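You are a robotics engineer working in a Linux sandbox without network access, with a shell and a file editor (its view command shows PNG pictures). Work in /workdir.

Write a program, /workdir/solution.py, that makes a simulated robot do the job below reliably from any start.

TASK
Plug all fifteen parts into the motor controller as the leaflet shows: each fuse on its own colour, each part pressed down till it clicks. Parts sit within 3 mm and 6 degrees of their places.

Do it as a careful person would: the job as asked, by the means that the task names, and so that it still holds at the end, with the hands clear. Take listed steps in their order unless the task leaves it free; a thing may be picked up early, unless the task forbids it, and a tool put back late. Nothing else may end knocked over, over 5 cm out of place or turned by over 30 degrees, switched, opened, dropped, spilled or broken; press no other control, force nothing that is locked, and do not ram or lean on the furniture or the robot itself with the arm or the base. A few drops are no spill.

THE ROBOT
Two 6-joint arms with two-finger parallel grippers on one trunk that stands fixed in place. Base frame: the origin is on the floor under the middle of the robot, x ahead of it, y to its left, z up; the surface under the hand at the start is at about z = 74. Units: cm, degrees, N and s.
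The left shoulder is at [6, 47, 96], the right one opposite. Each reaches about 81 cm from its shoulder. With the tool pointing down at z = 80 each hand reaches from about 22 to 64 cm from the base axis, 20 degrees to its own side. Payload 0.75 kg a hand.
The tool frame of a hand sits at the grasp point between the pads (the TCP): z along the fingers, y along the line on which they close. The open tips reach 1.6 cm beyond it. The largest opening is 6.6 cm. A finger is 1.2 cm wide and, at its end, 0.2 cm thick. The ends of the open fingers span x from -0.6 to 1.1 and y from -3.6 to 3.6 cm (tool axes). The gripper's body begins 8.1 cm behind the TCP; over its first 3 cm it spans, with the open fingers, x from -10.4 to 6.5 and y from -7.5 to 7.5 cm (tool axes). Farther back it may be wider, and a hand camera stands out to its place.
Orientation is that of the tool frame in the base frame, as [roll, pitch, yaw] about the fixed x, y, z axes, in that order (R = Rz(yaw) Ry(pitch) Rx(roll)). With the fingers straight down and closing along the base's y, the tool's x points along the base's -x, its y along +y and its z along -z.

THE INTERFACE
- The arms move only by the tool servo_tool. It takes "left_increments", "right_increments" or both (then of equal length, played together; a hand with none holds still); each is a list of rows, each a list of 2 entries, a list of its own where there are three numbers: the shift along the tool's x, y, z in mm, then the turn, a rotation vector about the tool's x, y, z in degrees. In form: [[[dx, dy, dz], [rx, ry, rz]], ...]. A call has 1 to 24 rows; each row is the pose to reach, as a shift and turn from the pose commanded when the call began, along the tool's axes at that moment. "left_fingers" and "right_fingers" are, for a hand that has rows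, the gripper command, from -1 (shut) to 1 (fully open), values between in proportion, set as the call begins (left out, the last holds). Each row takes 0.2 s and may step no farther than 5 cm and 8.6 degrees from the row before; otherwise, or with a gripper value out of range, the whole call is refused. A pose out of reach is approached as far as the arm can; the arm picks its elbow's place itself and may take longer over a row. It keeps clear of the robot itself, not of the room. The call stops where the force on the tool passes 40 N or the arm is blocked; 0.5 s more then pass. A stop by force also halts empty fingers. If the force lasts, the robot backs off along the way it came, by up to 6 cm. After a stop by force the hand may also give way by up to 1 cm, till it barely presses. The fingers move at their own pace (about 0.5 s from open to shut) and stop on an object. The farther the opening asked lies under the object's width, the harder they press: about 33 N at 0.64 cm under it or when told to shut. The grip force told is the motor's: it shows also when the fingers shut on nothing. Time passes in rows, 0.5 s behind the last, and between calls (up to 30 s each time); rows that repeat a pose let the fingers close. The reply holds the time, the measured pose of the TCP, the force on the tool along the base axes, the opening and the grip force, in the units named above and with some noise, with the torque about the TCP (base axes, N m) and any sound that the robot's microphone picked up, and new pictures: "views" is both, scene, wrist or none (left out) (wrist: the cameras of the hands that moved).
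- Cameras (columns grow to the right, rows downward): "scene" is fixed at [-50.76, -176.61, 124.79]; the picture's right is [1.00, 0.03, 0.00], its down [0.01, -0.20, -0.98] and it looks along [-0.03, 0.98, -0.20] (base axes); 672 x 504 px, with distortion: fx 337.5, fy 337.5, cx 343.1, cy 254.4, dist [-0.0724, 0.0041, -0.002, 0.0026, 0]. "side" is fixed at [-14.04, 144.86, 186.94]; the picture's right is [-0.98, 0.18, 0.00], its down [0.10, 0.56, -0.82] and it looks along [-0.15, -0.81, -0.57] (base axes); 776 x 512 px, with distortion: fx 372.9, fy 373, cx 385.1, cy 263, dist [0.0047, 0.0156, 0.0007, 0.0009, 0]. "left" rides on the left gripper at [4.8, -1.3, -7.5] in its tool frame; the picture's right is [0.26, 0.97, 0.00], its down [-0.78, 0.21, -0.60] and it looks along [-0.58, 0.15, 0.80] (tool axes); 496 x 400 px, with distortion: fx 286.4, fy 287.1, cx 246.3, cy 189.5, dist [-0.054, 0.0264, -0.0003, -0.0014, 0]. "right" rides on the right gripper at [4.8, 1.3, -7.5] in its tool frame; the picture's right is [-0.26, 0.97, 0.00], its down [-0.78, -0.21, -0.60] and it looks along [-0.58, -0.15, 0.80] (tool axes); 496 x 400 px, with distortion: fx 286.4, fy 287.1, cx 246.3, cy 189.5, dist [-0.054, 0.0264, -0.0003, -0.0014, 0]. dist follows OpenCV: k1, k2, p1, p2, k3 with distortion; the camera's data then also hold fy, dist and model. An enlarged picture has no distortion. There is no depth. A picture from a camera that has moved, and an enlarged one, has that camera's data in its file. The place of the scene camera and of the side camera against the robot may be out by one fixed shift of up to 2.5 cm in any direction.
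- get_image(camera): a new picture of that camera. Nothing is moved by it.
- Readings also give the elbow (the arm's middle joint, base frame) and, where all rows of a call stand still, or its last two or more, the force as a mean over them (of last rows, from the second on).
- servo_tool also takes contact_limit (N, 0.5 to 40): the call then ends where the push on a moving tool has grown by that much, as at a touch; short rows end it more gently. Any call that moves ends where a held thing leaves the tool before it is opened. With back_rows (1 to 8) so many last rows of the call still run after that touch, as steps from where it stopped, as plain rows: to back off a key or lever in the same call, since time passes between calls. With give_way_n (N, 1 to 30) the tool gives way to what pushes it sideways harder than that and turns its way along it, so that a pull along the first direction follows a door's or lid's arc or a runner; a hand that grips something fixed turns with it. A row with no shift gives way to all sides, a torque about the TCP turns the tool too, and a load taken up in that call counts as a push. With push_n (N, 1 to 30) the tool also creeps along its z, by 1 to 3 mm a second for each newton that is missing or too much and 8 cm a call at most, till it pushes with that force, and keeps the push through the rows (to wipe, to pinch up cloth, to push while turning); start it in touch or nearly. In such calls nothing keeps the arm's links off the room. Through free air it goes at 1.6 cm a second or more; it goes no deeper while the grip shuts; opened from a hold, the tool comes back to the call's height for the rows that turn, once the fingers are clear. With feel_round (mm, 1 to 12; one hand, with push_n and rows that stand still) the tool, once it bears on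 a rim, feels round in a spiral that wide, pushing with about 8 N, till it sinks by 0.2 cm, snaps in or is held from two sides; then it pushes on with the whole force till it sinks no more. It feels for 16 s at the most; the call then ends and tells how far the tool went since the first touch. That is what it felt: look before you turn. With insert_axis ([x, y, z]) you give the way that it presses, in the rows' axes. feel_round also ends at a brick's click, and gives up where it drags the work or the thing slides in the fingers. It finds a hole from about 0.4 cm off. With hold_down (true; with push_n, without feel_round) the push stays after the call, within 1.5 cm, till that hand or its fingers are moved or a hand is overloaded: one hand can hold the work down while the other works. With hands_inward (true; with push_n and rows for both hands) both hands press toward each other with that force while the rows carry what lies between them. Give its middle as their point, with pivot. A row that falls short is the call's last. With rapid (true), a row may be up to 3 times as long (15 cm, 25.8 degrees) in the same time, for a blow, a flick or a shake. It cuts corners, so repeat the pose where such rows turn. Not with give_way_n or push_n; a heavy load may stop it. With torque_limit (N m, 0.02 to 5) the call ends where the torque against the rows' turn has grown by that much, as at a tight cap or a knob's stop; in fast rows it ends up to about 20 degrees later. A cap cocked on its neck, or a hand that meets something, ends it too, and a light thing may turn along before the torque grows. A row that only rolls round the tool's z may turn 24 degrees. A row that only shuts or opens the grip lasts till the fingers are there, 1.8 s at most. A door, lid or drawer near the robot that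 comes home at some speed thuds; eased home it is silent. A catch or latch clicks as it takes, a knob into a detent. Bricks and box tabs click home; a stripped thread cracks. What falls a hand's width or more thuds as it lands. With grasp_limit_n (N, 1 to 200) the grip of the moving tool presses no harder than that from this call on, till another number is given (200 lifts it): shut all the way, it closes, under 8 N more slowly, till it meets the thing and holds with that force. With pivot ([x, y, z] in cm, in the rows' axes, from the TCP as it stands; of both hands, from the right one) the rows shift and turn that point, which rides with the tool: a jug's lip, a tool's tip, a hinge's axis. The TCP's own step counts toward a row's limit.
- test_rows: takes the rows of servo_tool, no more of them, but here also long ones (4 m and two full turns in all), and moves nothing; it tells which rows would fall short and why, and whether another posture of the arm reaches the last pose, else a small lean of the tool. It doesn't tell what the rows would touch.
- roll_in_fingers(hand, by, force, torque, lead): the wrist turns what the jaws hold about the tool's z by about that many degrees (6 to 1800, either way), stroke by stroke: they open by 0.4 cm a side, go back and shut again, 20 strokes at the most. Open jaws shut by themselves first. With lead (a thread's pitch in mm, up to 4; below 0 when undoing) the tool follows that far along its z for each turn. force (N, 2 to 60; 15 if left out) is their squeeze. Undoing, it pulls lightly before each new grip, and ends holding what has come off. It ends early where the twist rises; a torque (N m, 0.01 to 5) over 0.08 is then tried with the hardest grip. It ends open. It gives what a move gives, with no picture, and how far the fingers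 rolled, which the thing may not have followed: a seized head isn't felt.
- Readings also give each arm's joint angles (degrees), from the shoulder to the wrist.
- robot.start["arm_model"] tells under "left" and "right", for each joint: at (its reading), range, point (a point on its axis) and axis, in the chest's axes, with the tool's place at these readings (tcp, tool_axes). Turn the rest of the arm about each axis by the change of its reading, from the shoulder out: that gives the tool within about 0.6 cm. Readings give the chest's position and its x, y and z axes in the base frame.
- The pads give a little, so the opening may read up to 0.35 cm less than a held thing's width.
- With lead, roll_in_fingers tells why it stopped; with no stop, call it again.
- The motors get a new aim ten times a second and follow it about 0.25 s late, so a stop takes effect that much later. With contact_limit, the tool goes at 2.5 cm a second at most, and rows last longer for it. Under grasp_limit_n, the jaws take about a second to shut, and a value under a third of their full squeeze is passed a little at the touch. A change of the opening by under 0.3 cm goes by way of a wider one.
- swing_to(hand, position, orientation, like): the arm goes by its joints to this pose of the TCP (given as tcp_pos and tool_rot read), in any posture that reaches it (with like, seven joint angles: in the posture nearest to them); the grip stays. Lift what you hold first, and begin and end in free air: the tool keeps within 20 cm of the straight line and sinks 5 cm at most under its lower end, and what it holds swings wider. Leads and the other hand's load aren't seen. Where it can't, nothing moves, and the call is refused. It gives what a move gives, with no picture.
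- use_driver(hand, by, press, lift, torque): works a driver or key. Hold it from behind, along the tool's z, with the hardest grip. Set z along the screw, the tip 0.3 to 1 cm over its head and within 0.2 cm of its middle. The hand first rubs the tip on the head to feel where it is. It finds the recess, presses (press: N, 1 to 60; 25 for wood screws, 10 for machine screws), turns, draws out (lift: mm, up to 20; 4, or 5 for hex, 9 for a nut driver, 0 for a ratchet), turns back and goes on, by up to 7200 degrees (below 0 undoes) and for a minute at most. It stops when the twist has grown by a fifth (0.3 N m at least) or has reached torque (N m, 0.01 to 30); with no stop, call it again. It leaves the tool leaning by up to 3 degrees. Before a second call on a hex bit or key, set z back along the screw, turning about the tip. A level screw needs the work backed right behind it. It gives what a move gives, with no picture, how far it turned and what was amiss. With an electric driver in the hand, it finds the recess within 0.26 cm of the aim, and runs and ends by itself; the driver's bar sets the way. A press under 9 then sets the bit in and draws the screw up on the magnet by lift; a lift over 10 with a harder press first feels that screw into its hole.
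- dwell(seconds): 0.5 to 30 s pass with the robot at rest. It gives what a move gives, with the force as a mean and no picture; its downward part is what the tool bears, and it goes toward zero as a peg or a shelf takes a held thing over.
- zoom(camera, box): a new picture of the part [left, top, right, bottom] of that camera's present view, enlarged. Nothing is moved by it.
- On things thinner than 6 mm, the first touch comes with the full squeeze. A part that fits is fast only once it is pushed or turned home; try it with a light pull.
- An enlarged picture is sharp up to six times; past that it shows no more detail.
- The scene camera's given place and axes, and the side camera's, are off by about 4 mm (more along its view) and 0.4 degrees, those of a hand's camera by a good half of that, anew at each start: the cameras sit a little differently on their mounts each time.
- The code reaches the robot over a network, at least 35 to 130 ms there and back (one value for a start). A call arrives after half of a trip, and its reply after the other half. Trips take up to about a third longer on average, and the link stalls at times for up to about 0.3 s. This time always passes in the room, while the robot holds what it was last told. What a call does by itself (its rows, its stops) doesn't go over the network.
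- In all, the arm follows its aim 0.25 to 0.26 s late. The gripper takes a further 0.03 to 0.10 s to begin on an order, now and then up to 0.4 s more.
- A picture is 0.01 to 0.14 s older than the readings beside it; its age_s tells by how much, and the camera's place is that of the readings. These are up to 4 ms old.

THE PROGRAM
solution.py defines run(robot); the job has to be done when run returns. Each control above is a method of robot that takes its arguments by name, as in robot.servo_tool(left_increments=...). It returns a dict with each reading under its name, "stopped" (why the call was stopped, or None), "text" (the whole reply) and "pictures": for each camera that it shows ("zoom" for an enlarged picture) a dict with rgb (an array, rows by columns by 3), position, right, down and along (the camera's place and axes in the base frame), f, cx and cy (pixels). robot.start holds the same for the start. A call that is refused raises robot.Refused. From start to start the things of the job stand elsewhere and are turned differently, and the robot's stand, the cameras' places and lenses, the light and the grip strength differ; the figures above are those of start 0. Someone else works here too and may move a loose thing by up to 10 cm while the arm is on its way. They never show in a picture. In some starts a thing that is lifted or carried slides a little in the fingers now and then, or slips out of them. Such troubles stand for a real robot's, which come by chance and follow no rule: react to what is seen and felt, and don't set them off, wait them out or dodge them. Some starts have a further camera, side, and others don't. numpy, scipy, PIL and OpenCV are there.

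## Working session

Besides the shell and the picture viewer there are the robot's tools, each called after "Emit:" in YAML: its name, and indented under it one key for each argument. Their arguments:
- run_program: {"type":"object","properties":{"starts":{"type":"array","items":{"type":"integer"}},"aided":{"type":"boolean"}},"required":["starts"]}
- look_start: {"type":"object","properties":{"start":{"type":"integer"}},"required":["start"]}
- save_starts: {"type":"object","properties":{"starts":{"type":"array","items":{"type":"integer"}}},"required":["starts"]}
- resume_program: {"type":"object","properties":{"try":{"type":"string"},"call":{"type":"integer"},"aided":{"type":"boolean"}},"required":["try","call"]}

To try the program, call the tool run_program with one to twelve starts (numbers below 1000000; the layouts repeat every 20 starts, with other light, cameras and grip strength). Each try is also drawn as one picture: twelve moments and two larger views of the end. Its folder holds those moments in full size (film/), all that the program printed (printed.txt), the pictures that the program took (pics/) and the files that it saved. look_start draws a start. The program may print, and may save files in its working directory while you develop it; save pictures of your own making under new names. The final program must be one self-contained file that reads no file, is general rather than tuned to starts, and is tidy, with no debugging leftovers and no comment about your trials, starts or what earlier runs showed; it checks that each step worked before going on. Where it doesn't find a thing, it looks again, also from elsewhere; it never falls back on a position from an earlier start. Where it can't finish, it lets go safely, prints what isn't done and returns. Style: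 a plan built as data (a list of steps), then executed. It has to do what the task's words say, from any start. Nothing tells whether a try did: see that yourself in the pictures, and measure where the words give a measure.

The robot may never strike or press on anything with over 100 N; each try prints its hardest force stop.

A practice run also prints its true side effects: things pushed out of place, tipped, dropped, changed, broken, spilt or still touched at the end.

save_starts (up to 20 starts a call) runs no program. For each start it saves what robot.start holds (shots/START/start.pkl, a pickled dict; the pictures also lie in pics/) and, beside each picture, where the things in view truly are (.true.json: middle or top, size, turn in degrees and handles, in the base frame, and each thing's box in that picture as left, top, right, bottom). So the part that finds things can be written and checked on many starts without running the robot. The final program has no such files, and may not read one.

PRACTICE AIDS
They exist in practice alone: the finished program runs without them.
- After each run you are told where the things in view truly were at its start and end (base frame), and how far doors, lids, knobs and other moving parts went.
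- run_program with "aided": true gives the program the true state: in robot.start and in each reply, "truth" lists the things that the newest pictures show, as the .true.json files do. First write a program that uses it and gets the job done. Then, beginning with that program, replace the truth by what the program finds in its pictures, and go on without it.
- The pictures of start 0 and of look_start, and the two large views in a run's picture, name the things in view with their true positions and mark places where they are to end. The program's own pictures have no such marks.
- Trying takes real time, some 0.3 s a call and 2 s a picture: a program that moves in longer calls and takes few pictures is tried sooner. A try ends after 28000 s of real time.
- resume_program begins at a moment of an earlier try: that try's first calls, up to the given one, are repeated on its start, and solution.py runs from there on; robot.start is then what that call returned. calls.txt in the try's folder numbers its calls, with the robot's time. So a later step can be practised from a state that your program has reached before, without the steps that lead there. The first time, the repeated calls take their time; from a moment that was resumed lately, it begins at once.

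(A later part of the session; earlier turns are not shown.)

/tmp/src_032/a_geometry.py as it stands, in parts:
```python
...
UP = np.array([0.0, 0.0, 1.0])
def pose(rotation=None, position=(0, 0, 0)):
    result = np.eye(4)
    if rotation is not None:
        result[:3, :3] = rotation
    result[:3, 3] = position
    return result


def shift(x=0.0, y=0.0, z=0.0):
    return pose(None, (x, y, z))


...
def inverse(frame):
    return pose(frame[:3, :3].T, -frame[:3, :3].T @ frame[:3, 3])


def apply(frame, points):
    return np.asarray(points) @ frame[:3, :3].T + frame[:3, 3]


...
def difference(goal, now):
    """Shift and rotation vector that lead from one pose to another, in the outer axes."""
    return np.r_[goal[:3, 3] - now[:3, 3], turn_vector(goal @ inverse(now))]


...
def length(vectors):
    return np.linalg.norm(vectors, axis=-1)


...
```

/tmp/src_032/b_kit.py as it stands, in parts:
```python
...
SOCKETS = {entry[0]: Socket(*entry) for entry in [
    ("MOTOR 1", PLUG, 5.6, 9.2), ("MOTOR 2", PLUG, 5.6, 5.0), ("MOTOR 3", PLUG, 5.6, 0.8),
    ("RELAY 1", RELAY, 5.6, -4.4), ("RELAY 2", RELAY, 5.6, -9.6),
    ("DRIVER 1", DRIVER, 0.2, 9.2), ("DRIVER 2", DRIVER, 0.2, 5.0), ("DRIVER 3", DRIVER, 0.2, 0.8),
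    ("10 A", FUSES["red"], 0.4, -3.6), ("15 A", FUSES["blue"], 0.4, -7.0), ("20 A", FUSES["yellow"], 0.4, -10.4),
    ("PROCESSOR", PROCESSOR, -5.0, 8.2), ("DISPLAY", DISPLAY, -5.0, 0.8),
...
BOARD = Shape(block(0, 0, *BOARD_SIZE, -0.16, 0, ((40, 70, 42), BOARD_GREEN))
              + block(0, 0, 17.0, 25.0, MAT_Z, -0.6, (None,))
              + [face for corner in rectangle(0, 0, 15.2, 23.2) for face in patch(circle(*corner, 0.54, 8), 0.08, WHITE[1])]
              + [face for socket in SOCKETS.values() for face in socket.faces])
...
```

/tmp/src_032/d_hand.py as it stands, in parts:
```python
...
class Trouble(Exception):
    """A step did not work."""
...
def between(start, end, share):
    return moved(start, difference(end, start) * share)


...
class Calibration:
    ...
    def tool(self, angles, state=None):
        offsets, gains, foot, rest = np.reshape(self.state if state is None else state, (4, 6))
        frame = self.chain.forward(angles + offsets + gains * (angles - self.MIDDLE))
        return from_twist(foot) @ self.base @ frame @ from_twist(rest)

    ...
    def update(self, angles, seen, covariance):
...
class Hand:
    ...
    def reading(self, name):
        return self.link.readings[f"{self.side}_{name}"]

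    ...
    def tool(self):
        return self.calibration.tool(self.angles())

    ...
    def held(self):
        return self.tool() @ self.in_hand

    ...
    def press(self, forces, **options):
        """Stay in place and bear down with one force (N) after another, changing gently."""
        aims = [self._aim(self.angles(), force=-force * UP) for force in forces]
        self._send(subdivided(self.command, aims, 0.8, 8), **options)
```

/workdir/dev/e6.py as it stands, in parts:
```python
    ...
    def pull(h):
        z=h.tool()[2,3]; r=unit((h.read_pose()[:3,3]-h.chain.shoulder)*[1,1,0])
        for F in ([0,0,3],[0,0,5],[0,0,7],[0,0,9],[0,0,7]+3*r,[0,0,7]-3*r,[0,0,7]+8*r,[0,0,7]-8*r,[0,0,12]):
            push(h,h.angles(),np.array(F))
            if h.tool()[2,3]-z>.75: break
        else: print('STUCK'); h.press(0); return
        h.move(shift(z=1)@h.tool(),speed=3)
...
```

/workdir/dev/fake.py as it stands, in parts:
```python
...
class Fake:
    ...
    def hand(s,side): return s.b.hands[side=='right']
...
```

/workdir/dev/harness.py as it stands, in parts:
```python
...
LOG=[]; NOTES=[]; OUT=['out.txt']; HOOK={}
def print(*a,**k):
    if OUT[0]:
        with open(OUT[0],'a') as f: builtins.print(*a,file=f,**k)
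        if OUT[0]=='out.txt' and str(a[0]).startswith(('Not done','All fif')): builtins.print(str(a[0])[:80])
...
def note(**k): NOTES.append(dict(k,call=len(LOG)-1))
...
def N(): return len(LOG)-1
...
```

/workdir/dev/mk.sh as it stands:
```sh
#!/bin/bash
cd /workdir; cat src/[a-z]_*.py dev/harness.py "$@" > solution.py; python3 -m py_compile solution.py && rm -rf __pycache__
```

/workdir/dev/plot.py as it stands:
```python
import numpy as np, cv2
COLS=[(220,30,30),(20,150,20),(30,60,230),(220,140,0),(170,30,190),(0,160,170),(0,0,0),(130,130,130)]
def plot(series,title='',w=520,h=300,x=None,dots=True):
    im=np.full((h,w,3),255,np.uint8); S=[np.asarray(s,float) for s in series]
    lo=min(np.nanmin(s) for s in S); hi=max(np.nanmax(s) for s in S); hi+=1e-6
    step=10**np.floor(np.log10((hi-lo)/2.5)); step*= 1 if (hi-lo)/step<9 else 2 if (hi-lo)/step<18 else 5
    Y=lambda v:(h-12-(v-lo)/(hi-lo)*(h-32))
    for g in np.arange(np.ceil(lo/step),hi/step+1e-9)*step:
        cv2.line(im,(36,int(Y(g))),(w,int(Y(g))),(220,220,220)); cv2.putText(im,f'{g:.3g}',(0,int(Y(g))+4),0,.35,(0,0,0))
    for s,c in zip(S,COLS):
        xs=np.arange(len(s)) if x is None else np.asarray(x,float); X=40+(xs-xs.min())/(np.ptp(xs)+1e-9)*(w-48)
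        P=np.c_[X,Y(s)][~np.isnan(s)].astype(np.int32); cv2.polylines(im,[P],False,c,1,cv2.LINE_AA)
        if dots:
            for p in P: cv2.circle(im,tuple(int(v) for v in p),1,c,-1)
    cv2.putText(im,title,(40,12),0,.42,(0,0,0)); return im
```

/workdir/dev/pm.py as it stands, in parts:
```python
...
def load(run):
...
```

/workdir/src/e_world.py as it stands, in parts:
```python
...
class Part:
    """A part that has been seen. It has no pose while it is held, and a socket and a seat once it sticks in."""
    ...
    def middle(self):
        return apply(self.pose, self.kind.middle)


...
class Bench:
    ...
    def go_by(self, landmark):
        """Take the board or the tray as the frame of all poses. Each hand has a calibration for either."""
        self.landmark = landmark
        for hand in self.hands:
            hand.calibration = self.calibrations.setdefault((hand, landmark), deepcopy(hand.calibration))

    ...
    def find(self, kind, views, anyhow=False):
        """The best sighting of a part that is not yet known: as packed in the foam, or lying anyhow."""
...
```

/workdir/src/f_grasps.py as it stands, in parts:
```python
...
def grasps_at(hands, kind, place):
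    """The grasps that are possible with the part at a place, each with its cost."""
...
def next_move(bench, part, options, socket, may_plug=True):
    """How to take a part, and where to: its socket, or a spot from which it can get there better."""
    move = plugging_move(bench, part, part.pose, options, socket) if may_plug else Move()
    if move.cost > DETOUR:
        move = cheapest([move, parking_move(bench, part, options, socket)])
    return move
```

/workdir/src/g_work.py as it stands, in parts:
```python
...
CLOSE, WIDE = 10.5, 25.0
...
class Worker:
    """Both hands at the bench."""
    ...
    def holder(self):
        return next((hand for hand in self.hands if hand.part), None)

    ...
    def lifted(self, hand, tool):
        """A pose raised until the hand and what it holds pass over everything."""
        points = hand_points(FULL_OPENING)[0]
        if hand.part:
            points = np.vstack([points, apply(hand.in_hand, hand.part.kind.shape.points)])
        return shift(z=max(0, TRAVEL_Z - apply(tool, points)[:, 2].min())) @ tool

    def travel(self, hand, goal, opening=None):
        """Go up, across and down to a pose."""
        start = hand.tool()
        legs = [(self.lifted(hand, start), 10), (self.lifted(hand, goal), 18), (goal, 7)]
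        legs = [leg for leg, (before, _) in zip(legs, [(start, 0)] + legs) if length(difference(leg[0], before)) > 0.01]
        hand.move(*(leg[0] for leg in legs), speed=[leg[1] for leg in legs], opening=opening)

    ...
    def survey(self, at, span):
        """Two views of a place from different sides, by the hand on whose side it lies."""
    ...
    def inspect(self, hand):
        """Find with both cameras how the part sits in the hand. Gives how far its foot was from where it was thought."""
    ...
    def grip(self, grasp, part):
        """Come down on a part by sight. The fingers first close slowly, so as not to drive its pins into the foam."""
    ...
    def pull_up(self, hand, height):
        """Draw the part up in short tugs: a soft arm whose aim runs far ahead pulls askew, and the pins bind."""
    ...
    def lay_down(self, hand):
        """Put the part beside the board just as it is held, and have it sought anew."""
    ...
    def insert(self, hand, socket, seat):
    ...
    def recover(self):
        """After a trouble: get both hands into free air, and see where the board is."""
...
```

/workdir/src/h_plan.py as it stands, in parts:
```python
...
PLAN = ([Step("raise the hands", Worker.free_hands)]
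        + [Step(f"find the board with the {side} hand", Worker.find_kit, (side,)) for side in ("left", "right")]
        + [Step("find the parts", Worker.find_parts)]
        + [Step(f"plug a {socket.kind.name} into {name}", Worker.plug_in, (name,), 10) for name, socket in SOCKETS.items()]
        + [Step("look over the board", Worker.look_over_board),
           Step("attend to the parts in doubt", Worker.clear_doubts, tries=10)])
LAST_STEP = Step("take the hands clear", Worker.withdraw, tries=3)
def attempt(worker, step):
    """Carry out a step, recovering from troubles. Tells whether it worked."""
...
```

```bash
cd /workdir; cat dev/lib.py dev/sum.py dev/pics.py dev/ed.py; ls runs | tail -8; ls runs/033* | head -30; df -h /workdir | tail -1
```

```text
import glob,sys,pickle,time,os
for _f in sorted(glob.glob('/workdir/src/*.py')): exec(compile(open(_f).read(),_f,'exec'))
sys.path.insert(0,'/workdir/dev')
from mont import mont
from plot import plot
from scipy.optimize import least_squares
from PIL import Image
np.set_printoptions(precision=2,suppress=True,linewidth=200)
def tw(t): return np.r_[t[:3],np.asarray(t[3:])/DEG]
NOM=[(PROCESSOR,49,-24.25),(DISPLAY,63,24.5),(DRIVER,56,26.9),(DRIVER,56,21.6),(DRIVER,56,16.3),(PLUG,63,-17.3),(PLUG,63,-22.6),(PLUG,63,-27.9),(RELAY,49,25),(RELAY,49,17.5),(FUSES['red'],56,-22.6),(FUSES['blue'],56,-27.9),(FUSES['yellow'],56,-17.3),(KNOB,63,17),(KNOB,49,-17.3)]
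def rundir(run): return glob.glob(f'/workdir/runs/{run}')[0] if '_start' in run else glob.glob('/workdir/runs/%s_start%s'%tuple(run.split('/')))[0]
class LazyPic(dict):
    def __missing__(s,k): return np.array(Image.open(s['file']).convert('RGB'))
def loadlog(run):
    d=rundir(run); L,N=pickle.load(open(d+'/log.pkl','rb'))
    files=sorted(glob.glob(d+'/pics/*_zoom.png'),key=lambda f:int(os.path.basename(f).split('_')[0])); Z=[r for n,k,r in L if n=='zoom']
    for r,f in zip(Z,files[len(files)-len(Z):] if len(files)>len(Z) else files): r['pictures']['zoom']=LazyPic(r['pictures']['zoom'],file=f)
    return L,N
class Replay:
    class Refused(Exception): pass
    def __init__(s,L): s.L=L; s.start=L[0][2]; s.link=Link(s)
    def seek(s,i):
        s.i=i; s.link.readings=dict([r for n,k,r in s.L[:i+1] if 'left_tcp_pos' in r][-1])
    def zoom(s,**k): return s.L[s.i][2]
    def zooms(s,side=None): return [i for i,(n,k,r) in enumerate(s.L) if n=='zoom' and side in (None,k['camera'])]
def overlay(view,items,movers=None,scale=1,rot=True,spacing=3,text=None,gamma=0.8):
    d=Drawing(view,items); im=cv2.resize((255*(np.clip(view.smooth,0,255)/255)**gamma).astype(np.uint8),None,fx=scale,fy=scale,interpolation=cv2.INTER_CUBIC)
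    for i in (range(len(items)) if movers is None else movers):
        for u in view.project(d.edge_points(i,spacing)[0]):
            u=np.round((u+.5)*scale-.5).astype(int); im[u[1]:u[1]+1+(scale>2),u[0]:u[0]+1+(scale>2)]=(0,255,255) if i else (255,255,0)
    im=np.ascontiguousarray(im[::-1,::-1]) if rot else im
    if text: cv2.putText(im,text,(4,16),0,.55,(0,0,0),3); cv2.putText(im,text,(4,16),0,.55,(255,255,0),1)
    return im
def nominal(run='012/5'):
    R=Replay(loadlog(run)[0]); hands=[Hand(R.link,s) for s in ('left','right')]; b=Bench(hands)
    for h in hands: h.calibration=Calibration(h.chain,shift(55,-.5,76.42))
    b.parts=[Part(k,shift(x-55,y+.5,PAD_Z-k.in_foam)) for k,x,y in NOM]
    return b
class Player:
    """gives back the logged replies in order"""
    class Refused(Exception): pass
    class End(BaseException): pass
    def __init__(s,L,upto=None): s.L=L; s.start=L[0][2]; s.i=0; s.upto=upto or len(L)-1
    def __getattr__(s,name):
        def call(**k):
            s.i+=1
            if s.i>s.upto: raise Player.End('end')
            n,k0,r=s.L[s.i]
            if n!=name or k.get('camera')!=k0.get('camera') or ('left_increments' in k)!=('left_increments' in k0): raise Player.End(f'diverged at {s.i}: {name} vs {n}')
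            return r
        return call
def replay(run,exp,upto=None,hooks={},out='/tmp/replay.txt',src=None):
    """run exp (file) against a logged run. src: the solution.py of that time (default: present src)"""
    import builtins
    G={'__name__':'builtins'}
    if src: exec(compile(open(src).read(),src,'exec'),G)
    else:
        for f in sorted(glob.glob('/workdir/src/*.py'))+['/workdir/dev/harness.py']+([exp] if exp else []): exec(compile(open(f).read(),f,'exec'),G)
    G['OUT'][0]=out; open(out,'w'); G['HOOK'].update({k:(lambda *a,_f=f,**kw:_f(G,*a,**kw)) for k,f in hooks.items()})
    try: G['experiment'](G['Spy'](Player(loadlog(run)[0],upto)))
    except Player.End as e: builtins.print(run,e)
    except Exception as e: builtins.print(run,repr(e)[:200])
    return G
FIT=[]; _align=align
def align(*a,**k): FIT[:]=[_align(*a,**k)]; return FIT[-1]
def views_of(run,verbose=True,upto=None,parts=False):
    """register all views of a run anew, with the exact landmarks only"""
    L,_=loadlog(run); R=Replay(L); hands=[Hand(R.link,s) for s in ('left','right')]; b=Bench(hands); out=[]; ok=set()
    if parts: b.parts=nominal().parts
    for i in R.zooms():
        if upto and i>upto: break
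        R.seek(i); h=hands[L[i][1]['camera']=='right']; v=h.picture()
        if h.side not in ok:
            find_mount(h,v)
            if first_calibration(h,v): ok.add(h.side)
            else: continue
        t=h.tool(); r=b.register(h,v); f=FIT[-1]
        if verbose: print(run,i,h.side[0],'%.2f'%f.score,f.points,tw(difference(h.tool(),t)))
        out.append((i,h.side,v,f.score))
    return out,b
def obj(cls,d): o=cls.__new__(cls); o.__dict__.update(d); return o
def loadviews(f='/workdir/dev/views.pkl',keep=lambda r,i,s,sc:True):
    out=[]
    for r,i,s,d,sc in pickle.load(open(f,'rb')):
        if keep(r,i,s,sc): v=obj(View,d); v.smooth=v.smooth.astype(np.float32); v.foreground=[(obj(Shape,a),f) for a,f in v.foreground]; out.append((r,i,s,v,sc))
    return out
exec(open('/workdir/dev/ba.py').read())
def triple(view,items,size=230,text=None):
    d=Drawing(view,items); sc=max(1,round(size/view.width)); R=lambda a:cv2.resize(np.ascontiguousarray(a[::-1,::-1]).astype(np.uint8),(size,size),interpolation=cv2.INTER_NEAREST)
    return [cv2.resize(overlay(view,items,[0],sc,text=text),(size,size)),R(np.nan_to_num(d.colours[d.face])),R(np.repeat(np.nan_to_num(d.misfit())[...,None]*21,3,2))]
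import sys,glob,re
for d in sorted(glob.glob('/workdir/runs/%s_start%s'%(sys.argv[1],sys.argv[2] if len(sys.argv)>2 else '*'))):
    o='--- '+d.split('/')[-1]; last=None; prev=None
    for l in open(d+'/out.txt'):
        l=l.strip(); nums=lambda s:[float(x) for x in re.findall(r'-?\d+\.?\d*',s)]
        m=re.match(r'(\d+) == (.*) t (\d+) (.) (\S+) (\S+) (.*) -> (\w+)',l)
        if m:
            if m[2]!=last: o+='\n%s@%s:'%(m[2].replace(' ',''),m[3]); last=m[2]
            o+=' #%s %s%s/%s%s>%s'%(m[1],m[4],m[5],m[6],'held' if 'held' in m[7] else '',m[8]); mat=m[8]=='mat'
        elif ' entered ' in l: o+=' in' if 'True' in l else ' MISS'+str(nums(l.split('mm')[1])[:3])
        elif ' home ' in l: o+=(' ' if 'True' in l else ' NOHOME')+('SILENT' if 'SILENT' in l and 'True' in l else '')+l.split()[-1]+'N'
        elif ' released ' in l:
            v=nums(l.split('released')[1]); a=sum(x*x for x in v[3:])**.5
            if not mat or a>5: o+=' z%.1f %.1fdeg'%(v[2],a)+(str(v[3:]) if a>3.5 else '')
        elif l.startswith('While'):
            t=' !'+l.split(': ',1)[1][:70]
            o+=t if t!=prev else '!'; prev=t
        elif re.search('Error|REG-FAILED|thud|Not done|All fif',l) and 'raise' not in l: o+=' <'+re.sub(' +',' ',l)[:70]+'>'
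    print(o)
# usage: pics.py run/start call call ...  (montage of the zooms at these calls, upright)
exec(open('/workdir/dev/lib.py').read())
L,_=loadlog(sys.argv[1]); calls=[int(c) for c in sys.argv[2:]] or [i for i,l in enumerate(L) if l[0]=='zoom']; ims=[]
for c in [c for c in calls if L[c][0]=='zoom']:
    im=np.ascontiguousarray((255*(L[c][2]['pictures']['zoom']['rgb']/255)**.75).astype(np.uint8)[::-1,::-1]); cv2.putText(im,'%s %d'%(sys.argv[1],c),(4,16),0,.55,(255,255,0),1); ims.append(im)
mont(ims,'/tmp/m.png',4 if len(ims)>6 else 3 if len(ims)>4 else 2)
class Ed:
    def __init__(s,f): s.p='/workdir/'+(f if '/' in f else __import__('glob').glob('src/%s*.py'%f,root_dir='/workdir')[0]); s.s=open(s.p).read()
    def __enter__(s): return s
    def __exit__(s,t,*a):
        if not t: open(s.p,'w').write(s.s)
    def rep(s,a,b):
        assert a in s.s,'missing: '+a
        s.s=s.s.replace(a,b)
    def cut(s,a,b,new=''):
        i=s.s.index(a); j=s.s.index(b,i+1) if b else len(s.s); s.s=s.s[:i]+new+s.s[j:]
029_start17
030_start17
031_start18
032_start21
032_start22
032_start23
032_start24
033_start21
calls.txt
film
film.png
log.pkl
out.txt
pics
printed.txt
solution.py
/dev/vda        252G  5.0G   77G   7% /
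```

```bash
cd /workdir; python3 - <<'E'
import json,glob
f=sorted(glob.glob('shots/0/pics/*right*.true.json')+glob.glob('shots/0/*right*.true.json'))[0]
d=json.load(open(f)); print(type(d)); print(json.dumps(d)[:1500])
E
cat runs/033_start21/printed.txt | head -20; grep -l truth dev/e*.py
```

```text
<class 'dict'>
{"time_s": 0.0, "things": [{"name": "processor module", "centre": [49.0, -24.3, 76.1], "size": [4.9, 2.2, 1.8], "yaw": -90.0, "tilt": 0, "foot_top_z": [75.2, 77.0], "box": [209, 155, 241, 174]}, {"name": "display module", "centre": [63.0, 24.5, 76.2], "size": [4.6, 2.6, 2.0], "yaw": -90.0, "tilt": 0, "foot_top_z": [75.2, 77.2]}, {"name": "driver module", "centre": [56.0, 26.9, 76.4], "size": [2.1, 1.6, 2.2], "yaw": -90.0, "tilt": 0, "foot_top_z": [75.2, 77.5]}, {"name": "driver module", "centre": [56.0, 21.6, 76.4], "size": [2.1, 1.6, 2.2], "yaw": -90.0, "tilt": 0, "foot_top_z": [75.2, 77.5]}, {"name": "driver module", "centre": [56.0, 16.3, 76.4], "size": [2.1, 1.6, 2.2], "yaw": -90.0, "tilt": 0, "foot_top_z": [75.2, 77.5]}, {"name": "terminal plug", "centre": [63.0, -17.3, 76.5], "size": [2.1, 1.2, 2.4], "yaw": -90.0, "tilt": 0, "foot_top_z": [75.2, 77.7], "box": [279, 214, 292, 226]}, {"name": "terminal plug", "centre": [63.0, -22.6, 76.5], "size": [2.1, 1.2, 2.4], "yaw": -90.0, "tilt": 0, "foot_top_z": [75.2, 77.7], "box": [251, 219, 263, 232]}, {"name": "terminal plug", "centre": [63.0, -27.9, 76.5], "size": [2.1, 1.2, 2.4], "yaw": -90.0, "tilt": 0, "foot_top_z": [75.2, 77.7], "box": [223, 225, 236, 237]}, {"name": "plug-in relay", "centre": [49.0, 25.0, 77.3], "size": [2.7, 2.1, 4.2], "yaw": -90.0, "tilt": 0, "foot_top_z": [75.2, 79.4]}, {"name": "plug-in relay", "centre": [49.0, 17.5, 77.3], "size": [2.7, 2.1, 4.2], "yaw": -90.0, "tilt": 0, "foot_top_z":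 [75.2, 79.4], 
plug a red fuse into 10 A True
plug a blue fuse into 15 A True
take the hands clear True
calls 132 real 333 cpu 30 clicks 1
```

```bash
cd /workdir; python3 - <<'E'
import sys; sys.path.insert(0,'/workdir/dev'); from ed import Ed
with Ed('g') as e:
    e.rep('''            if part.socket and times_down > 1 and force > 25:
                part.clicked = True
                return
''','''            if part.socket and times_down > 1 and force > 25:
                return self.try_by_pull(hand)

    def try_by_pull(self, hand):
        """The part looks home, but no click was heard: see whether its socket holds it against a light pull."""
        part = hand.part
        hand.press([0])
        hand.move(shift(z=0.3) @ hand.tool(), speed=1, force=3 * UP)
        self.inspect(hand)
        part.clicked = difference(hand.held(), part.seat)[2] < 0.2
        if part.clicked:
            return hand.press([20, 20, 10])
        part.socket = None
        self.pull_up(hand, part.kind.depth)
        self.lay_down(hand)
        raise Trouble(f"the {part.kind.name} did not hold")
''')
E
cat > dev/e11.py <<'E'
# data set of fallen parts (aided)
def truths(w):
    return [r for n,k,r in LOG if r.get('truth')][-1]['truth']
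def snap(w,views,first):
    calls=[i for i in range(first,len(LOG)) if LOG[i][0]=='zoom']
    return [dict(call=v.call,camera=v.camera,fore=v.fore) for v in views]
def run(robot):
    rng=np.random.default_rng(int(abs(robot.start['left_wrist_force'][0])*100+robot.start['left_tcp_pos'][2]*100))
    HOOK['register']=lambda r,b,s,h,v,*a,**k:vars(v).update(call=N(),fore=[(e.reading('opening'),e.tool()) for e in s.hands])
    w=Worker(robot); b=w.bench
    for s in PLAN[:4]: attempt(w,s)
    names=list(SOCKETS); rng.shuffle(names)
    for name in names:
        socket=SOCKETS[name]
        try:
            if w.troubled: w.recover(); w.troubled=False
            c=[p for p in b.parts if p.kind is socket.kind and not p.strayed]
            if not c: continue
            part=max(c,key=lambda p:p.pose[1,3]); start=part.middle()
            move=next_move(b,part,grasps_at(w.hands,part.kind,part.pose),socket)
            if not move.grasp: continue
            h=move.grasp.hand; w.grip(move.grasp,part); w.pull_up(h,0.85); b.go_by(BOARD)
            goal=shift(z=1.4+part.kind.depth*move.plugging)@move.place@inverse(h.in_hand)
            share=rng.uniform(0,1.3)
            if share<1: goal=between(w.lifted(h,h.tool()),w.lifted(h,goal),share)
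            w.travel(h,goal)
            at=apply(h.held(),part.kind.middle)*[1,1,0]
            h.press([0]*4,opening=h.reading('opening')+1.5)
            b.parts.remove(part); h.part=h.in_hand=None
            first=N(); wide=w.survey(at,WIDE); t0=time.process_time()
            s=b.find(part.kind,wide,anyhow=True); t1=time.process_time()
            seen={}
            for n,k,r in LOG[first:]:
                for t in (r.get('truth') or []): seen[(t['name'],tuple(t['centre']))]=t
            word={'terminal plug':'terminal','relay':'relay','driver':'driver','processor':'processor','display':'display','knob':'knob'}.get(part.kind.name,part.kind.name.split()[0])
            cands=[t for t in seen.values() if word in t['name'] and all(length((np.array(t['centre'])-[55,-.5,76.42]-p.middle())[:2])>1.2 for p in b.parts if p.kind is part.kind)]
            true=min(cands,key=lambda t:length(np.array(t['centre'])-[55,-.5,76.42]-at)) if cands else None
            close=w.survey(np.array(true['centre'])-[55,-.5,76.42],CLOSE) if true else []
            s2=b.find(part.kind,close,anyhow=True) if true else s
            note(kind=part.kind.name,at=at,share=share,wide=snap(w,wide,first),close=snap(w,close,first),true=true,seen=list(seen.values()),tray=b.tray,parts=[(p.kind.name,p.pose) for p in b.parts],found=[(x.pose,x.edges,x.misfit) for x in (s,s2)])
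            print('DROP',name,'share %.2f'%share,true,'merits %.2f %.2f'%(s.merit,s2.merit),'cpu %.1f'%(t1-t0))
            if s2.merit>0.1: b.parts.append(Part(part.kind,s2.pose,strayed=True))
        except Trouble as t:
            print('While dropping: ',t); w.troubled=True
            if w.holder():
                try: w.recover(); w.troubled=False; w.holder() and w.lay_down(w.holder())
                except Trouble: pass
    attempt(w,LAST_STEP)
E
python3 - <<'E'
import json,glob
f=sorted(glob.glob('/workdir/shots/0/pics/*right*.true.json')+glob.glob('/workdir/shots/0/*right*.true.json'))[0]
print([t['name'] for t in json.load(open(f))['things']])
import pickle
for f in sorted(glob.glob('/workdir/runs/*/log.pkl')):
    import os
    if os.path.getsize(f)>3e7: continue
    L=pickle.load(open(f,'rb'))
    try:
        L=L[0]
        if 'truth' in L[0][2]:
            print(f,[(n,type(r.get('truth')),len(r.get('truth') or [])) for n,k,r in L[:12]]); print(str(L[0][2]['truth'])[:300]); break
    except Exception as e: pass
E
```

```text
['processor module', 'display module', 'driver module', 'driver module', 'driver module', 'terminal plug', 'terminal plug', 'terminal plug', 'plug-in relay', 'plug-in relay', 'red fuse', 'blue fuse', 'yellow fuse', 'encoder knob', 'encoder knob', 'controller main board']
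/workdir/runs/009_start1/log.pkl [('start', <class 'list'>, 16), ('servo_tool', <class 'list'>, 16), ('servo_tool', <class 'list'>, 16), ('servo_tool', <class 'list'>, 16), ('zoom', <class 'list'>, 16), ('servo_tool', <class 'list'>, 16), ('zoom', <class 'list'>, 16), ('servo_tool', <class 'list'>, 16), ('zoom', <class 'list'>, 16), ('servo_tool', <class 'list'>, 16), ('zoom', <class 'list'>, 16), ('servo_tool', <class 'list'>, 16)]
[{'name': 'processor module', 'centre': [49.0, -24.3, 76.1], 'size': [4.9, 2.2, 1.8], 'yaw': -90.0, 'tilt': 0, 'foot_top_z': [75.2, 77.0]}, {'name': 'display module', 'centre': [63.0, 24.5, 76.2], 'size': [4.6, 2.6, 2.0], 'yaw': -90.0, 'tilt': 0, 'foot_top_z': [75.2, 77.2]}, {'name': 'terminal plug'
```

```bash
cd /workdir; dev/mk.sh dev/e11.py
```

```text
(no output)
```

Emit:
run_program:
  starts: [25,26,27,28]
  aided: true

```text
start 25: the program crashed; ended at 68 s after 46 calls; force stops 0; side effects: none; picture: runs/034_start25/film.png
truly, at the start (base frame, cm): processor module middle [49.0, -24.3, 76.1], turned -90.0 degrees; terminal plug middle [63.0, -17.3, 76.5], turned -90.0 degrees; terminal plug middle [63.0, -22.6, 76.5], turned -90.0 degrees; terminal plug middle [63.0, -27.9, 76.5], turned -90.0 degrees; plug-in relay middle [49.0, 25.0, 77.3], turned -90.0 degrees; plug-in relay middle [49.0, 17.5, 77.3], turned -90.0 degrees; red fuse middle [56.0, -22.6, 76.2], turned -90.0 degrees; blue fuse middle [56.0, -27.9, 76.2], turned -90.0 degrees; yellow fuse middle [56.0, -17.3, 76.2], turned -90.0 degrees; encoder knob middle [49.0, -17.3, 76.8], turned -90.0 degrees; cup carrier middle [52.5, 59.5, 76.9], turned -90.0 degrees; cup practice board middle [56.0, 61.0, 75.5], turned -90.0 degrees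; carrier handle middle [66.5, 59.5, 81.1], turned -90.0 degrees; controller main board middle [55.0, -0.5, 76.7], turned -90.0 degrees; controller kit board middle [56.0, -0.5, 75.0], turned -90.0 degrees; black patch lead middle [44.8, -44.3, 74.3]
truly, at the end (base frame, cm): processor module middle [49.0, -24.3, 76.1], turned -90.0 degrees; display module middle [63.0, 24.5, 76.2], turned -90.0 degrees; driver module middle [56.0, 16.3, 76.4], turned -90.0 degrees; terminal plug middle [63.0, -17.3, 76.5], turned -90.0 degrees; terminal plug middle [63.0, -22.6, 76.5], turned -90.0 degrees; plug-in relay middle [44.4, 15.4, 77.0], turned 180.0 degrees; plug-in relay middle [49.0, 17.5, 77.3], turned -90.0 degrees; red fuse middle [56.0, -22.6, 76.2], turned -90.0 degrees; blue fuse middle [56.0, -27.9, 76.2], turned -90.0 degrees; yellow fuse middle [56.0, -17.3, 76.2], turned -90.0 degrees; encoder knob middle [63.0, 17.0, 76.8], turned -90.0 degrees; encoder knob middle [49.0, -17.3, 76.8], turned -90.0 degrees; small black lid middle [46.8, 35.4, 75.8], turned -90.0 degrees; black patch plug middle [54.9, -39.8, 74.6], turned -90.0 degrees; black patch lead middle [44.8, -44.3, 74.3]; small black lid middle [47.5, 44.7, 75.8], turned -90.0 degrees
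Traceback (most recent call last):
  File "solution.py", line 1957, in run
    note(kind=part.kind.name,at=at,share=share,wide=snap(w,wide,first),close=snap(w,close,first),true=true,seen=list(seen.values()),tray=b.tray,parts=[(p.kind.name,p.pose) for p in b.parts],found=[(x.pose,x.edges,x.misfit) for x in (s,s2)])
                                                    ~~~~^^^^^^^^^^^^^^
  File "solution.py", line 1922, in snap
    calls=[i for i in range(first,len(LOG)) if LOG[i][0]=='zoom']
                                               ~~~^^^
IndexError: list index out of range

start 26: the program crashed; ended at 79 s after 48 calls; force stops 0; side effects: none; picture: runs/034_start26/film.png
truly, at the start (base frame, cm): processor module middle [49.0, -24.3, 76.1], turned -90.0 degrees; display module middle [63.0, 24.5, 76.2], turned -90.0 degrees; terminal plug middle [63.0, -17.3, 76.5], turned -90.0 degrees; terminal plug middle [63.0, -22.6, 76.5], turned -90.0 degrees; terminal plug middle [63.0, -27.9, 76.5], turned -90.0 degrees; plug-in relay middle [49.0, 25.0, 77.3], turned -90.0 degrees; plug-in relay middle [49.0, 17.5, 77.3], turned -90.0 degrees; red fuse middle [56.0, -22.6, 76.2], turned -90.0 degrees; blue fuse middle [56.0, -27.9, 76.2], turned -90.0 degrees; yellow fuse middle [56.0, -17.3, 76.2], turned -90.0 degrees; encoder knob middle [49.0, -17.3, 76.8], turned -90.0 degrees; cup carrier middle [52.5, 59.5, 76.9], turned -90.0 degrees; black patch lead middle [44.8, -44.3, 74.3]; cup practice board middle [56.0, 61.0, 75.5], turned -90.0 degrees; black patch plug middle [54.9, -39.8, 74.6], turned -90.0 degrees; controller main board middle [55.0, -0.5, 76.7], turned -90.0 degrees
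truly, at the end (base frame, cm): processor module middle [49.0, -24.3, 76.1], turned -90.0 degrees; display module middle [63.0, 24.5, 76.2], turned -90.0 degrees; driver module middle [55.1, 0.9, 78.2], turned -94.0 degrees; terminal plug middle [63.0, -17.3, 76.5], turned -90.0 degrees; terminal plug middle [63.0, -22.6, 76.5], turned -90.0 degrees; terminal plug middle [63.0, -27.9, 76.5], turned -90.0 degrees; plug-in relay middle [49.0, 25.0, 77.3], turned -90.0 degrees; plug-in relay middle [49.0, 17.5, 77.3], turned -90.0 degrees; red fuse middle [56.0, -22.6, 76.2], turned -90.0 degrees; blue fuse middle [56.0, -27.9, 76.2], turned -90.0 degrees; yellow fuse middle [56.0, -17.3, 76.2], turned -90.0 degrees; encoder knob middle [63.0, 17.0, 76.8], turned -90.0 degrees; encoder knob middle [49.0, -17.3, 76.8], turned -90.0 degrees; controller main board middle [55.0, -0.5, 76.7], turned -90.0 degrees; controller kit board middle [56.0, -0.5, 75.0], turned -90.0 degrees; black patch plug middle [54.9, -39.8, 74.6], turned -90.0 degrees
Traceback (most recent call last):
  File "solution.py", line 1957, in run
    note(kind=part.kind.name,at=at,share=share,wide=snap(w,wide,first),close=snap(w,close,first),true=true,seen=list(seen.values()),tray=b.tray,parts=[(p.kind.name,p.pose) for p in b.parts],found=[(x.pose,x.edges,x.misfit) for x in (s,s2)])
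                                                    ~~~~^^^^^^^^^^^^^^
  File "solution.py", line 1922, in snap
    calls=[i for i in range(first,len(LOG)) if LOG[i][0]=='zoom']
                                               ~~~^^^
IndexError: list index out of range

start 27: the program crashed; ended at 64 s after 46 calls; force stops 0; side effects: none; picture: runs/034_start27/film.png
truly, at the start (base frame, cm): processor module middle [49.0, -24.3, 76.1], turned -90.0 degrees; display module middle [63.0, 24.5, 76.2], turned -90.0 degrees; terminal plug middle [63.0, -17.3, 76.5], turned -90.0 degrees; terminal plug middle [63.0, -22.6, 76.5], turned -90.0 degrees; terminal plug middle [63.0, -27.9, 76.5], turned -90.0 degrees; plug-in relay middle [49.0, 25.0, 77.3], turned -90.0 degrees; plug-in relay middle [49.0, 17.5, 77.3], turned -90.0 degrees; red fuse middle [56.0, -22.6, 76.2], turned -90.0 degrees; blue fuse middle [56.0, -27.9, 76.2], turned -90.0 degrees; yellow fuse middle [56.0, -17.3, 76.2], turned -90.0 degrees; encoder knob middle [49.0, -17.3, 76.8], turned -90.0 degrees; cup carrier middle [52.5, 59.5, 76.9], turned -90.0 degrees; cup practice board middle [56.0, 61.0, 75.5], turned -90.0 degrees; small black lid middle [47.5, 44.7, 75.8], turned -90.0 degrees; carrier handle middle [66.5, 59.5, 81.1], turned -90.0 degrees; small black lid middle [59.0, 45.0, 75.8], turned -90.0 degrees
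truly, at the end (base frame, cm): processor module middle [49.0, -24.3, 76.1], turned -90.0 degrees; display module middle [63.0, 24.5, 76.2], turned -90.0 degrees; driver module middle [56.0, 21.6, 76.4], turned -90.0 degrees; driver module middle [56.0, 16.3, 76.4], turned -90.0 degrees; terminal plug middle [63.0, -17.3, 76.5], turned -90.0 degrees; terminal plug middle [63.0, -22.6, 76.5], turned -90.0 degrees; terminal plug middle [63.0, -27.9, 76.5], turned -90.0 degrees; plug-in relay middle [49.0, 25.0, 77.3], turned -90.0 degrees; plug-in relay middle [49.0, 17.5, 77.3], turned -90.0 degrees; red fuse middle [56.0, -22.6, 76.2], turned -90.0 degrees; blue fuse middle [56.0, -27.9, 76.2], turned -90.0 degrees; yellow fuse middle [56.3, -18.1, 76.2], turned -90.0 degrees; encoder knob middle [63.0, 17.0, 76.8], turned -90.0 degrees; encoder knob middle [49.0, -17.3, 76.8], turned -90.0 degrees; small black lid middle [46.8, 35.4, 75.8], turned -90.0 degrees; black patch plug middle [54.9, -39.8, 74.6], turned -90.0 degrees
Traceback (most recent call last):
  File "solution.py", line 1957, in run
    note(kind=part.kind.name,at=at,share=share,wide=snap(w,wide,first),close=snap(w,close,first),true=true,seen=list(seen.values()),tray=b.tray,parts=[(p.kind.name,p.pose) for p in b.parts],found=[(x.pose,x.edges,x.misfit) for x in (s,s2)])
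                                                    ~~~~^^^^^^^^^^^^^^
  File "solution.py", line 1922, in snap
    calls=[i for i in range(first,len(LOG)) if LOG[i][0]=='zoom']
                                               ~~~^^^
IndexError: list index out of range

start 28: the program crashed; ended at 68 s after 47 calls; force stops 0; side effects: none; picture: runs/034_start28/film.png
truly, at the start (base frame, cm): processor module middle [49.0, -24.3, 76.1], turned -90.0 degrees; display module middle [63.0, 24.5, 76.2], turned -90.0 degrees; terminal plug middle [63.0, -17.3, 76.5], turned -90.0 degrees; terminal plug middle [63.0, -22.6, 76.5], turned -90.0 degrees; terminal plug middle [63.0, -27.9, 76.5], turned -90.0 degrees; plug-in relay middle [49.0, 25.0, 77.3], turned -90.0 degrees; plug-in relay middle [49.0, 17.5, 77.3], turned -90.0 degrees; red fuse middle [56.0, -22.6, 76.2], turned -90.0 degrees; blue fuse middle [56.0, -27.9, 76.2], turned -90.0 degrees; yellow fuse middle [56.0, -17.3, 76.2], turned -90.0 degrees; encoder knob middle [63.0, 17.0, 76.8], turned -90.0 degrees; encoder knob middle [49.0, -17.3, 76.8], turned -90.0 degrees; cup carrier middle [52.5, 59.5, 76.9], turned -90.0 degrees; cup practice board middle [56.0, 61.0, 75.5], turned -90.0 degrees; carrier handle middle [66.5, 59.5, 81.1], turned -90.0 degrees; controller main board middle [55.0, -0.5, 76.7], turned -90.0 degrees
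truly, at the end (base frame, cm): processor module middle [49.0, -24.3, 76.1], turned -90.0 degrees; display module middle [63.0, 24.5, 76.2], turned -90.0 degrees; driver module middle [56.0, 26.9, 76.4], turned -90.0 degrees; driver module middle [56.0, 21.6, 76.4], turned -90.0 degrees; driver module middle [56.0, 16.3, 76.4], turned -90.0 degrees; terminal plug middle [27.7, -8.5, 75.2], turned -150.0 degrees; terminal plug middle [63.0, -22.6, 76.5], turned -90.0 degrees; terminal plug middle [63.0, -27.9, 76.5], turned -90.0 degrees; plug-in relay middle [49.0, 25.0, 77.3], turned -90.0 degrees; plug-in relay middle [49.0, 17.5, 77.3], turned -90.0 degrees; red fuse middle [56.0, -22.6, 76.2], turned -90.0 degrees; yellow fuse middle [56.0, -17.3, 76.2], turned -90.0 degrees; encoder knob middle [63.0, 17.0, 76.8], turned -90.0 degrees; encoder knob middle [49.0, -17.3, 76.8], turned -90.0 degrees; small black lid middle [46.8, 35.4, 75.8], turned -90.0 degrees; small black lid middle [58.5, 35.6, 75.8], turned -90.0 degrees
Traceback (most recent call last):
  File "solution.py", line 1957, in run
    note(kind=part.kind.name,at=at,share=share,wide=snap(w,wide,first),close=snap(w,close,first),true=true,seen=list(seen.values()),tray=b.tray,parts=[(p.kind.name,p.pose) for p in b.parts],found=[(x.pose,x.edges,x.misfit) for x in (s,s2)])
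                                                    ~~~~^^^^^^^^^^^^^^
  File "solution.py", line 1922, in snap
    calls=[i for i in range(first,len(LOG)) if LOG[i][0]=='zoom']
                                               ~~~^^^
IndexError: list index out of range
```

```bash
cd /workdir; sed -i 's/^def run(robot):/def experiment(robot):/' dev/e11.py; dev/mk.sh dev/e11.py; grep -n "press\|move\|DROP\|thud" runs/034_start28/out.txt | tail -12 | cut -c1-220
```

```text
82:-1   move l [-12.02  25.93  10.02] miss [-0.02 -0.07  0.02 -0.02 -0.04 -0.34] F [11.3, -6.4, -4.1] op 6.6 0.0
83:-1   move r [  7.97 -17.06   4.01] miss [ 0.02 -0.25 -0.1  -0.27  0.29 -0.09] F [-1.2, -0.3, 4.6] op 3.7 0.0
86:-1   move r [  8.01 -16.9    2.47] miss [ 0.02 -0.09  0.07 -0.04  0.07 -0.09] F [-12.6, -8.1, 4.1] op 3.7 0.1
89:-1   move r [  8.04 -16.81   1.64] miss [ 0.04 -0.03  0.04  0.   -0.02  0.14] F [-14.2, -9.0, 3.5] op 3.7 0.1
90:-1   press r 1.5 {'opening': 0, 'grasp_limit_n': 4} went [-0.01  0.05  0.02  0.05  0.01  0.07] F [4.8, 3.7, 0.4] op 2.07 5.8
91:-1   press r 1.5 {'opening': 0, 'grasp_limit_n': 200} went [-0.   -0.01 -0.    0.08  0.08  0.04] F [-3.6, -3.4, 0.1] op 1.99 21.9
92:-1   move r [  8.09 -16.69   2.27] miss [ 0.07  0.09  0.11  0.02 -0.01  0.26] F [16.2, 10.2, -11.9] op 1.99 21.3 held [  8.11 -16.69  -0.57   0.01   0.3   -0.09]
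93:-1   move r [  8.43 -16.53   3.5 ] miss [ 0.33  0.16  0.93  0.52 -1.05  0.13] F [10.0, 7.1, -6.9] op 1.99 21.6 held [  8.5  -16.5    0.66   0.53  -0.76   0.04]
94:-1   move r [-5.85 -4.38  7.25] miss [-0.34  0.32 -0.59 -0.31  0.26  0.65] F [-1.8, -1.8, 1.9] op 1.99 21.6 held [-5.81 -4.38  4.41 -0.16  0.05  0.66]
95:-1   press r 0 {'opening': 3.49} went [ 0.12  0.09  0.18  0.18 -0.19  0.05] F [-2.9, -3.4, 1.4] op 3.49 0.1 held [-5.69 -4.29  4.59  0.01 -0.14  0.71]
96:-1   move r [-18.28  -8.2   17.6 ] miss [ 0.02 -0.01 -0.18 -0.29  0.3   0.44] F [7.2, 10.1, -3.6] op 6.6 0.1
98:-1   move r [-12.62 -16.32  11.7 ] miss [-0.03 -0.05 -0.08 -0.27  0.02 -0.17] F [11.3, 9.0, -3.3] op 6.6 0.0
```

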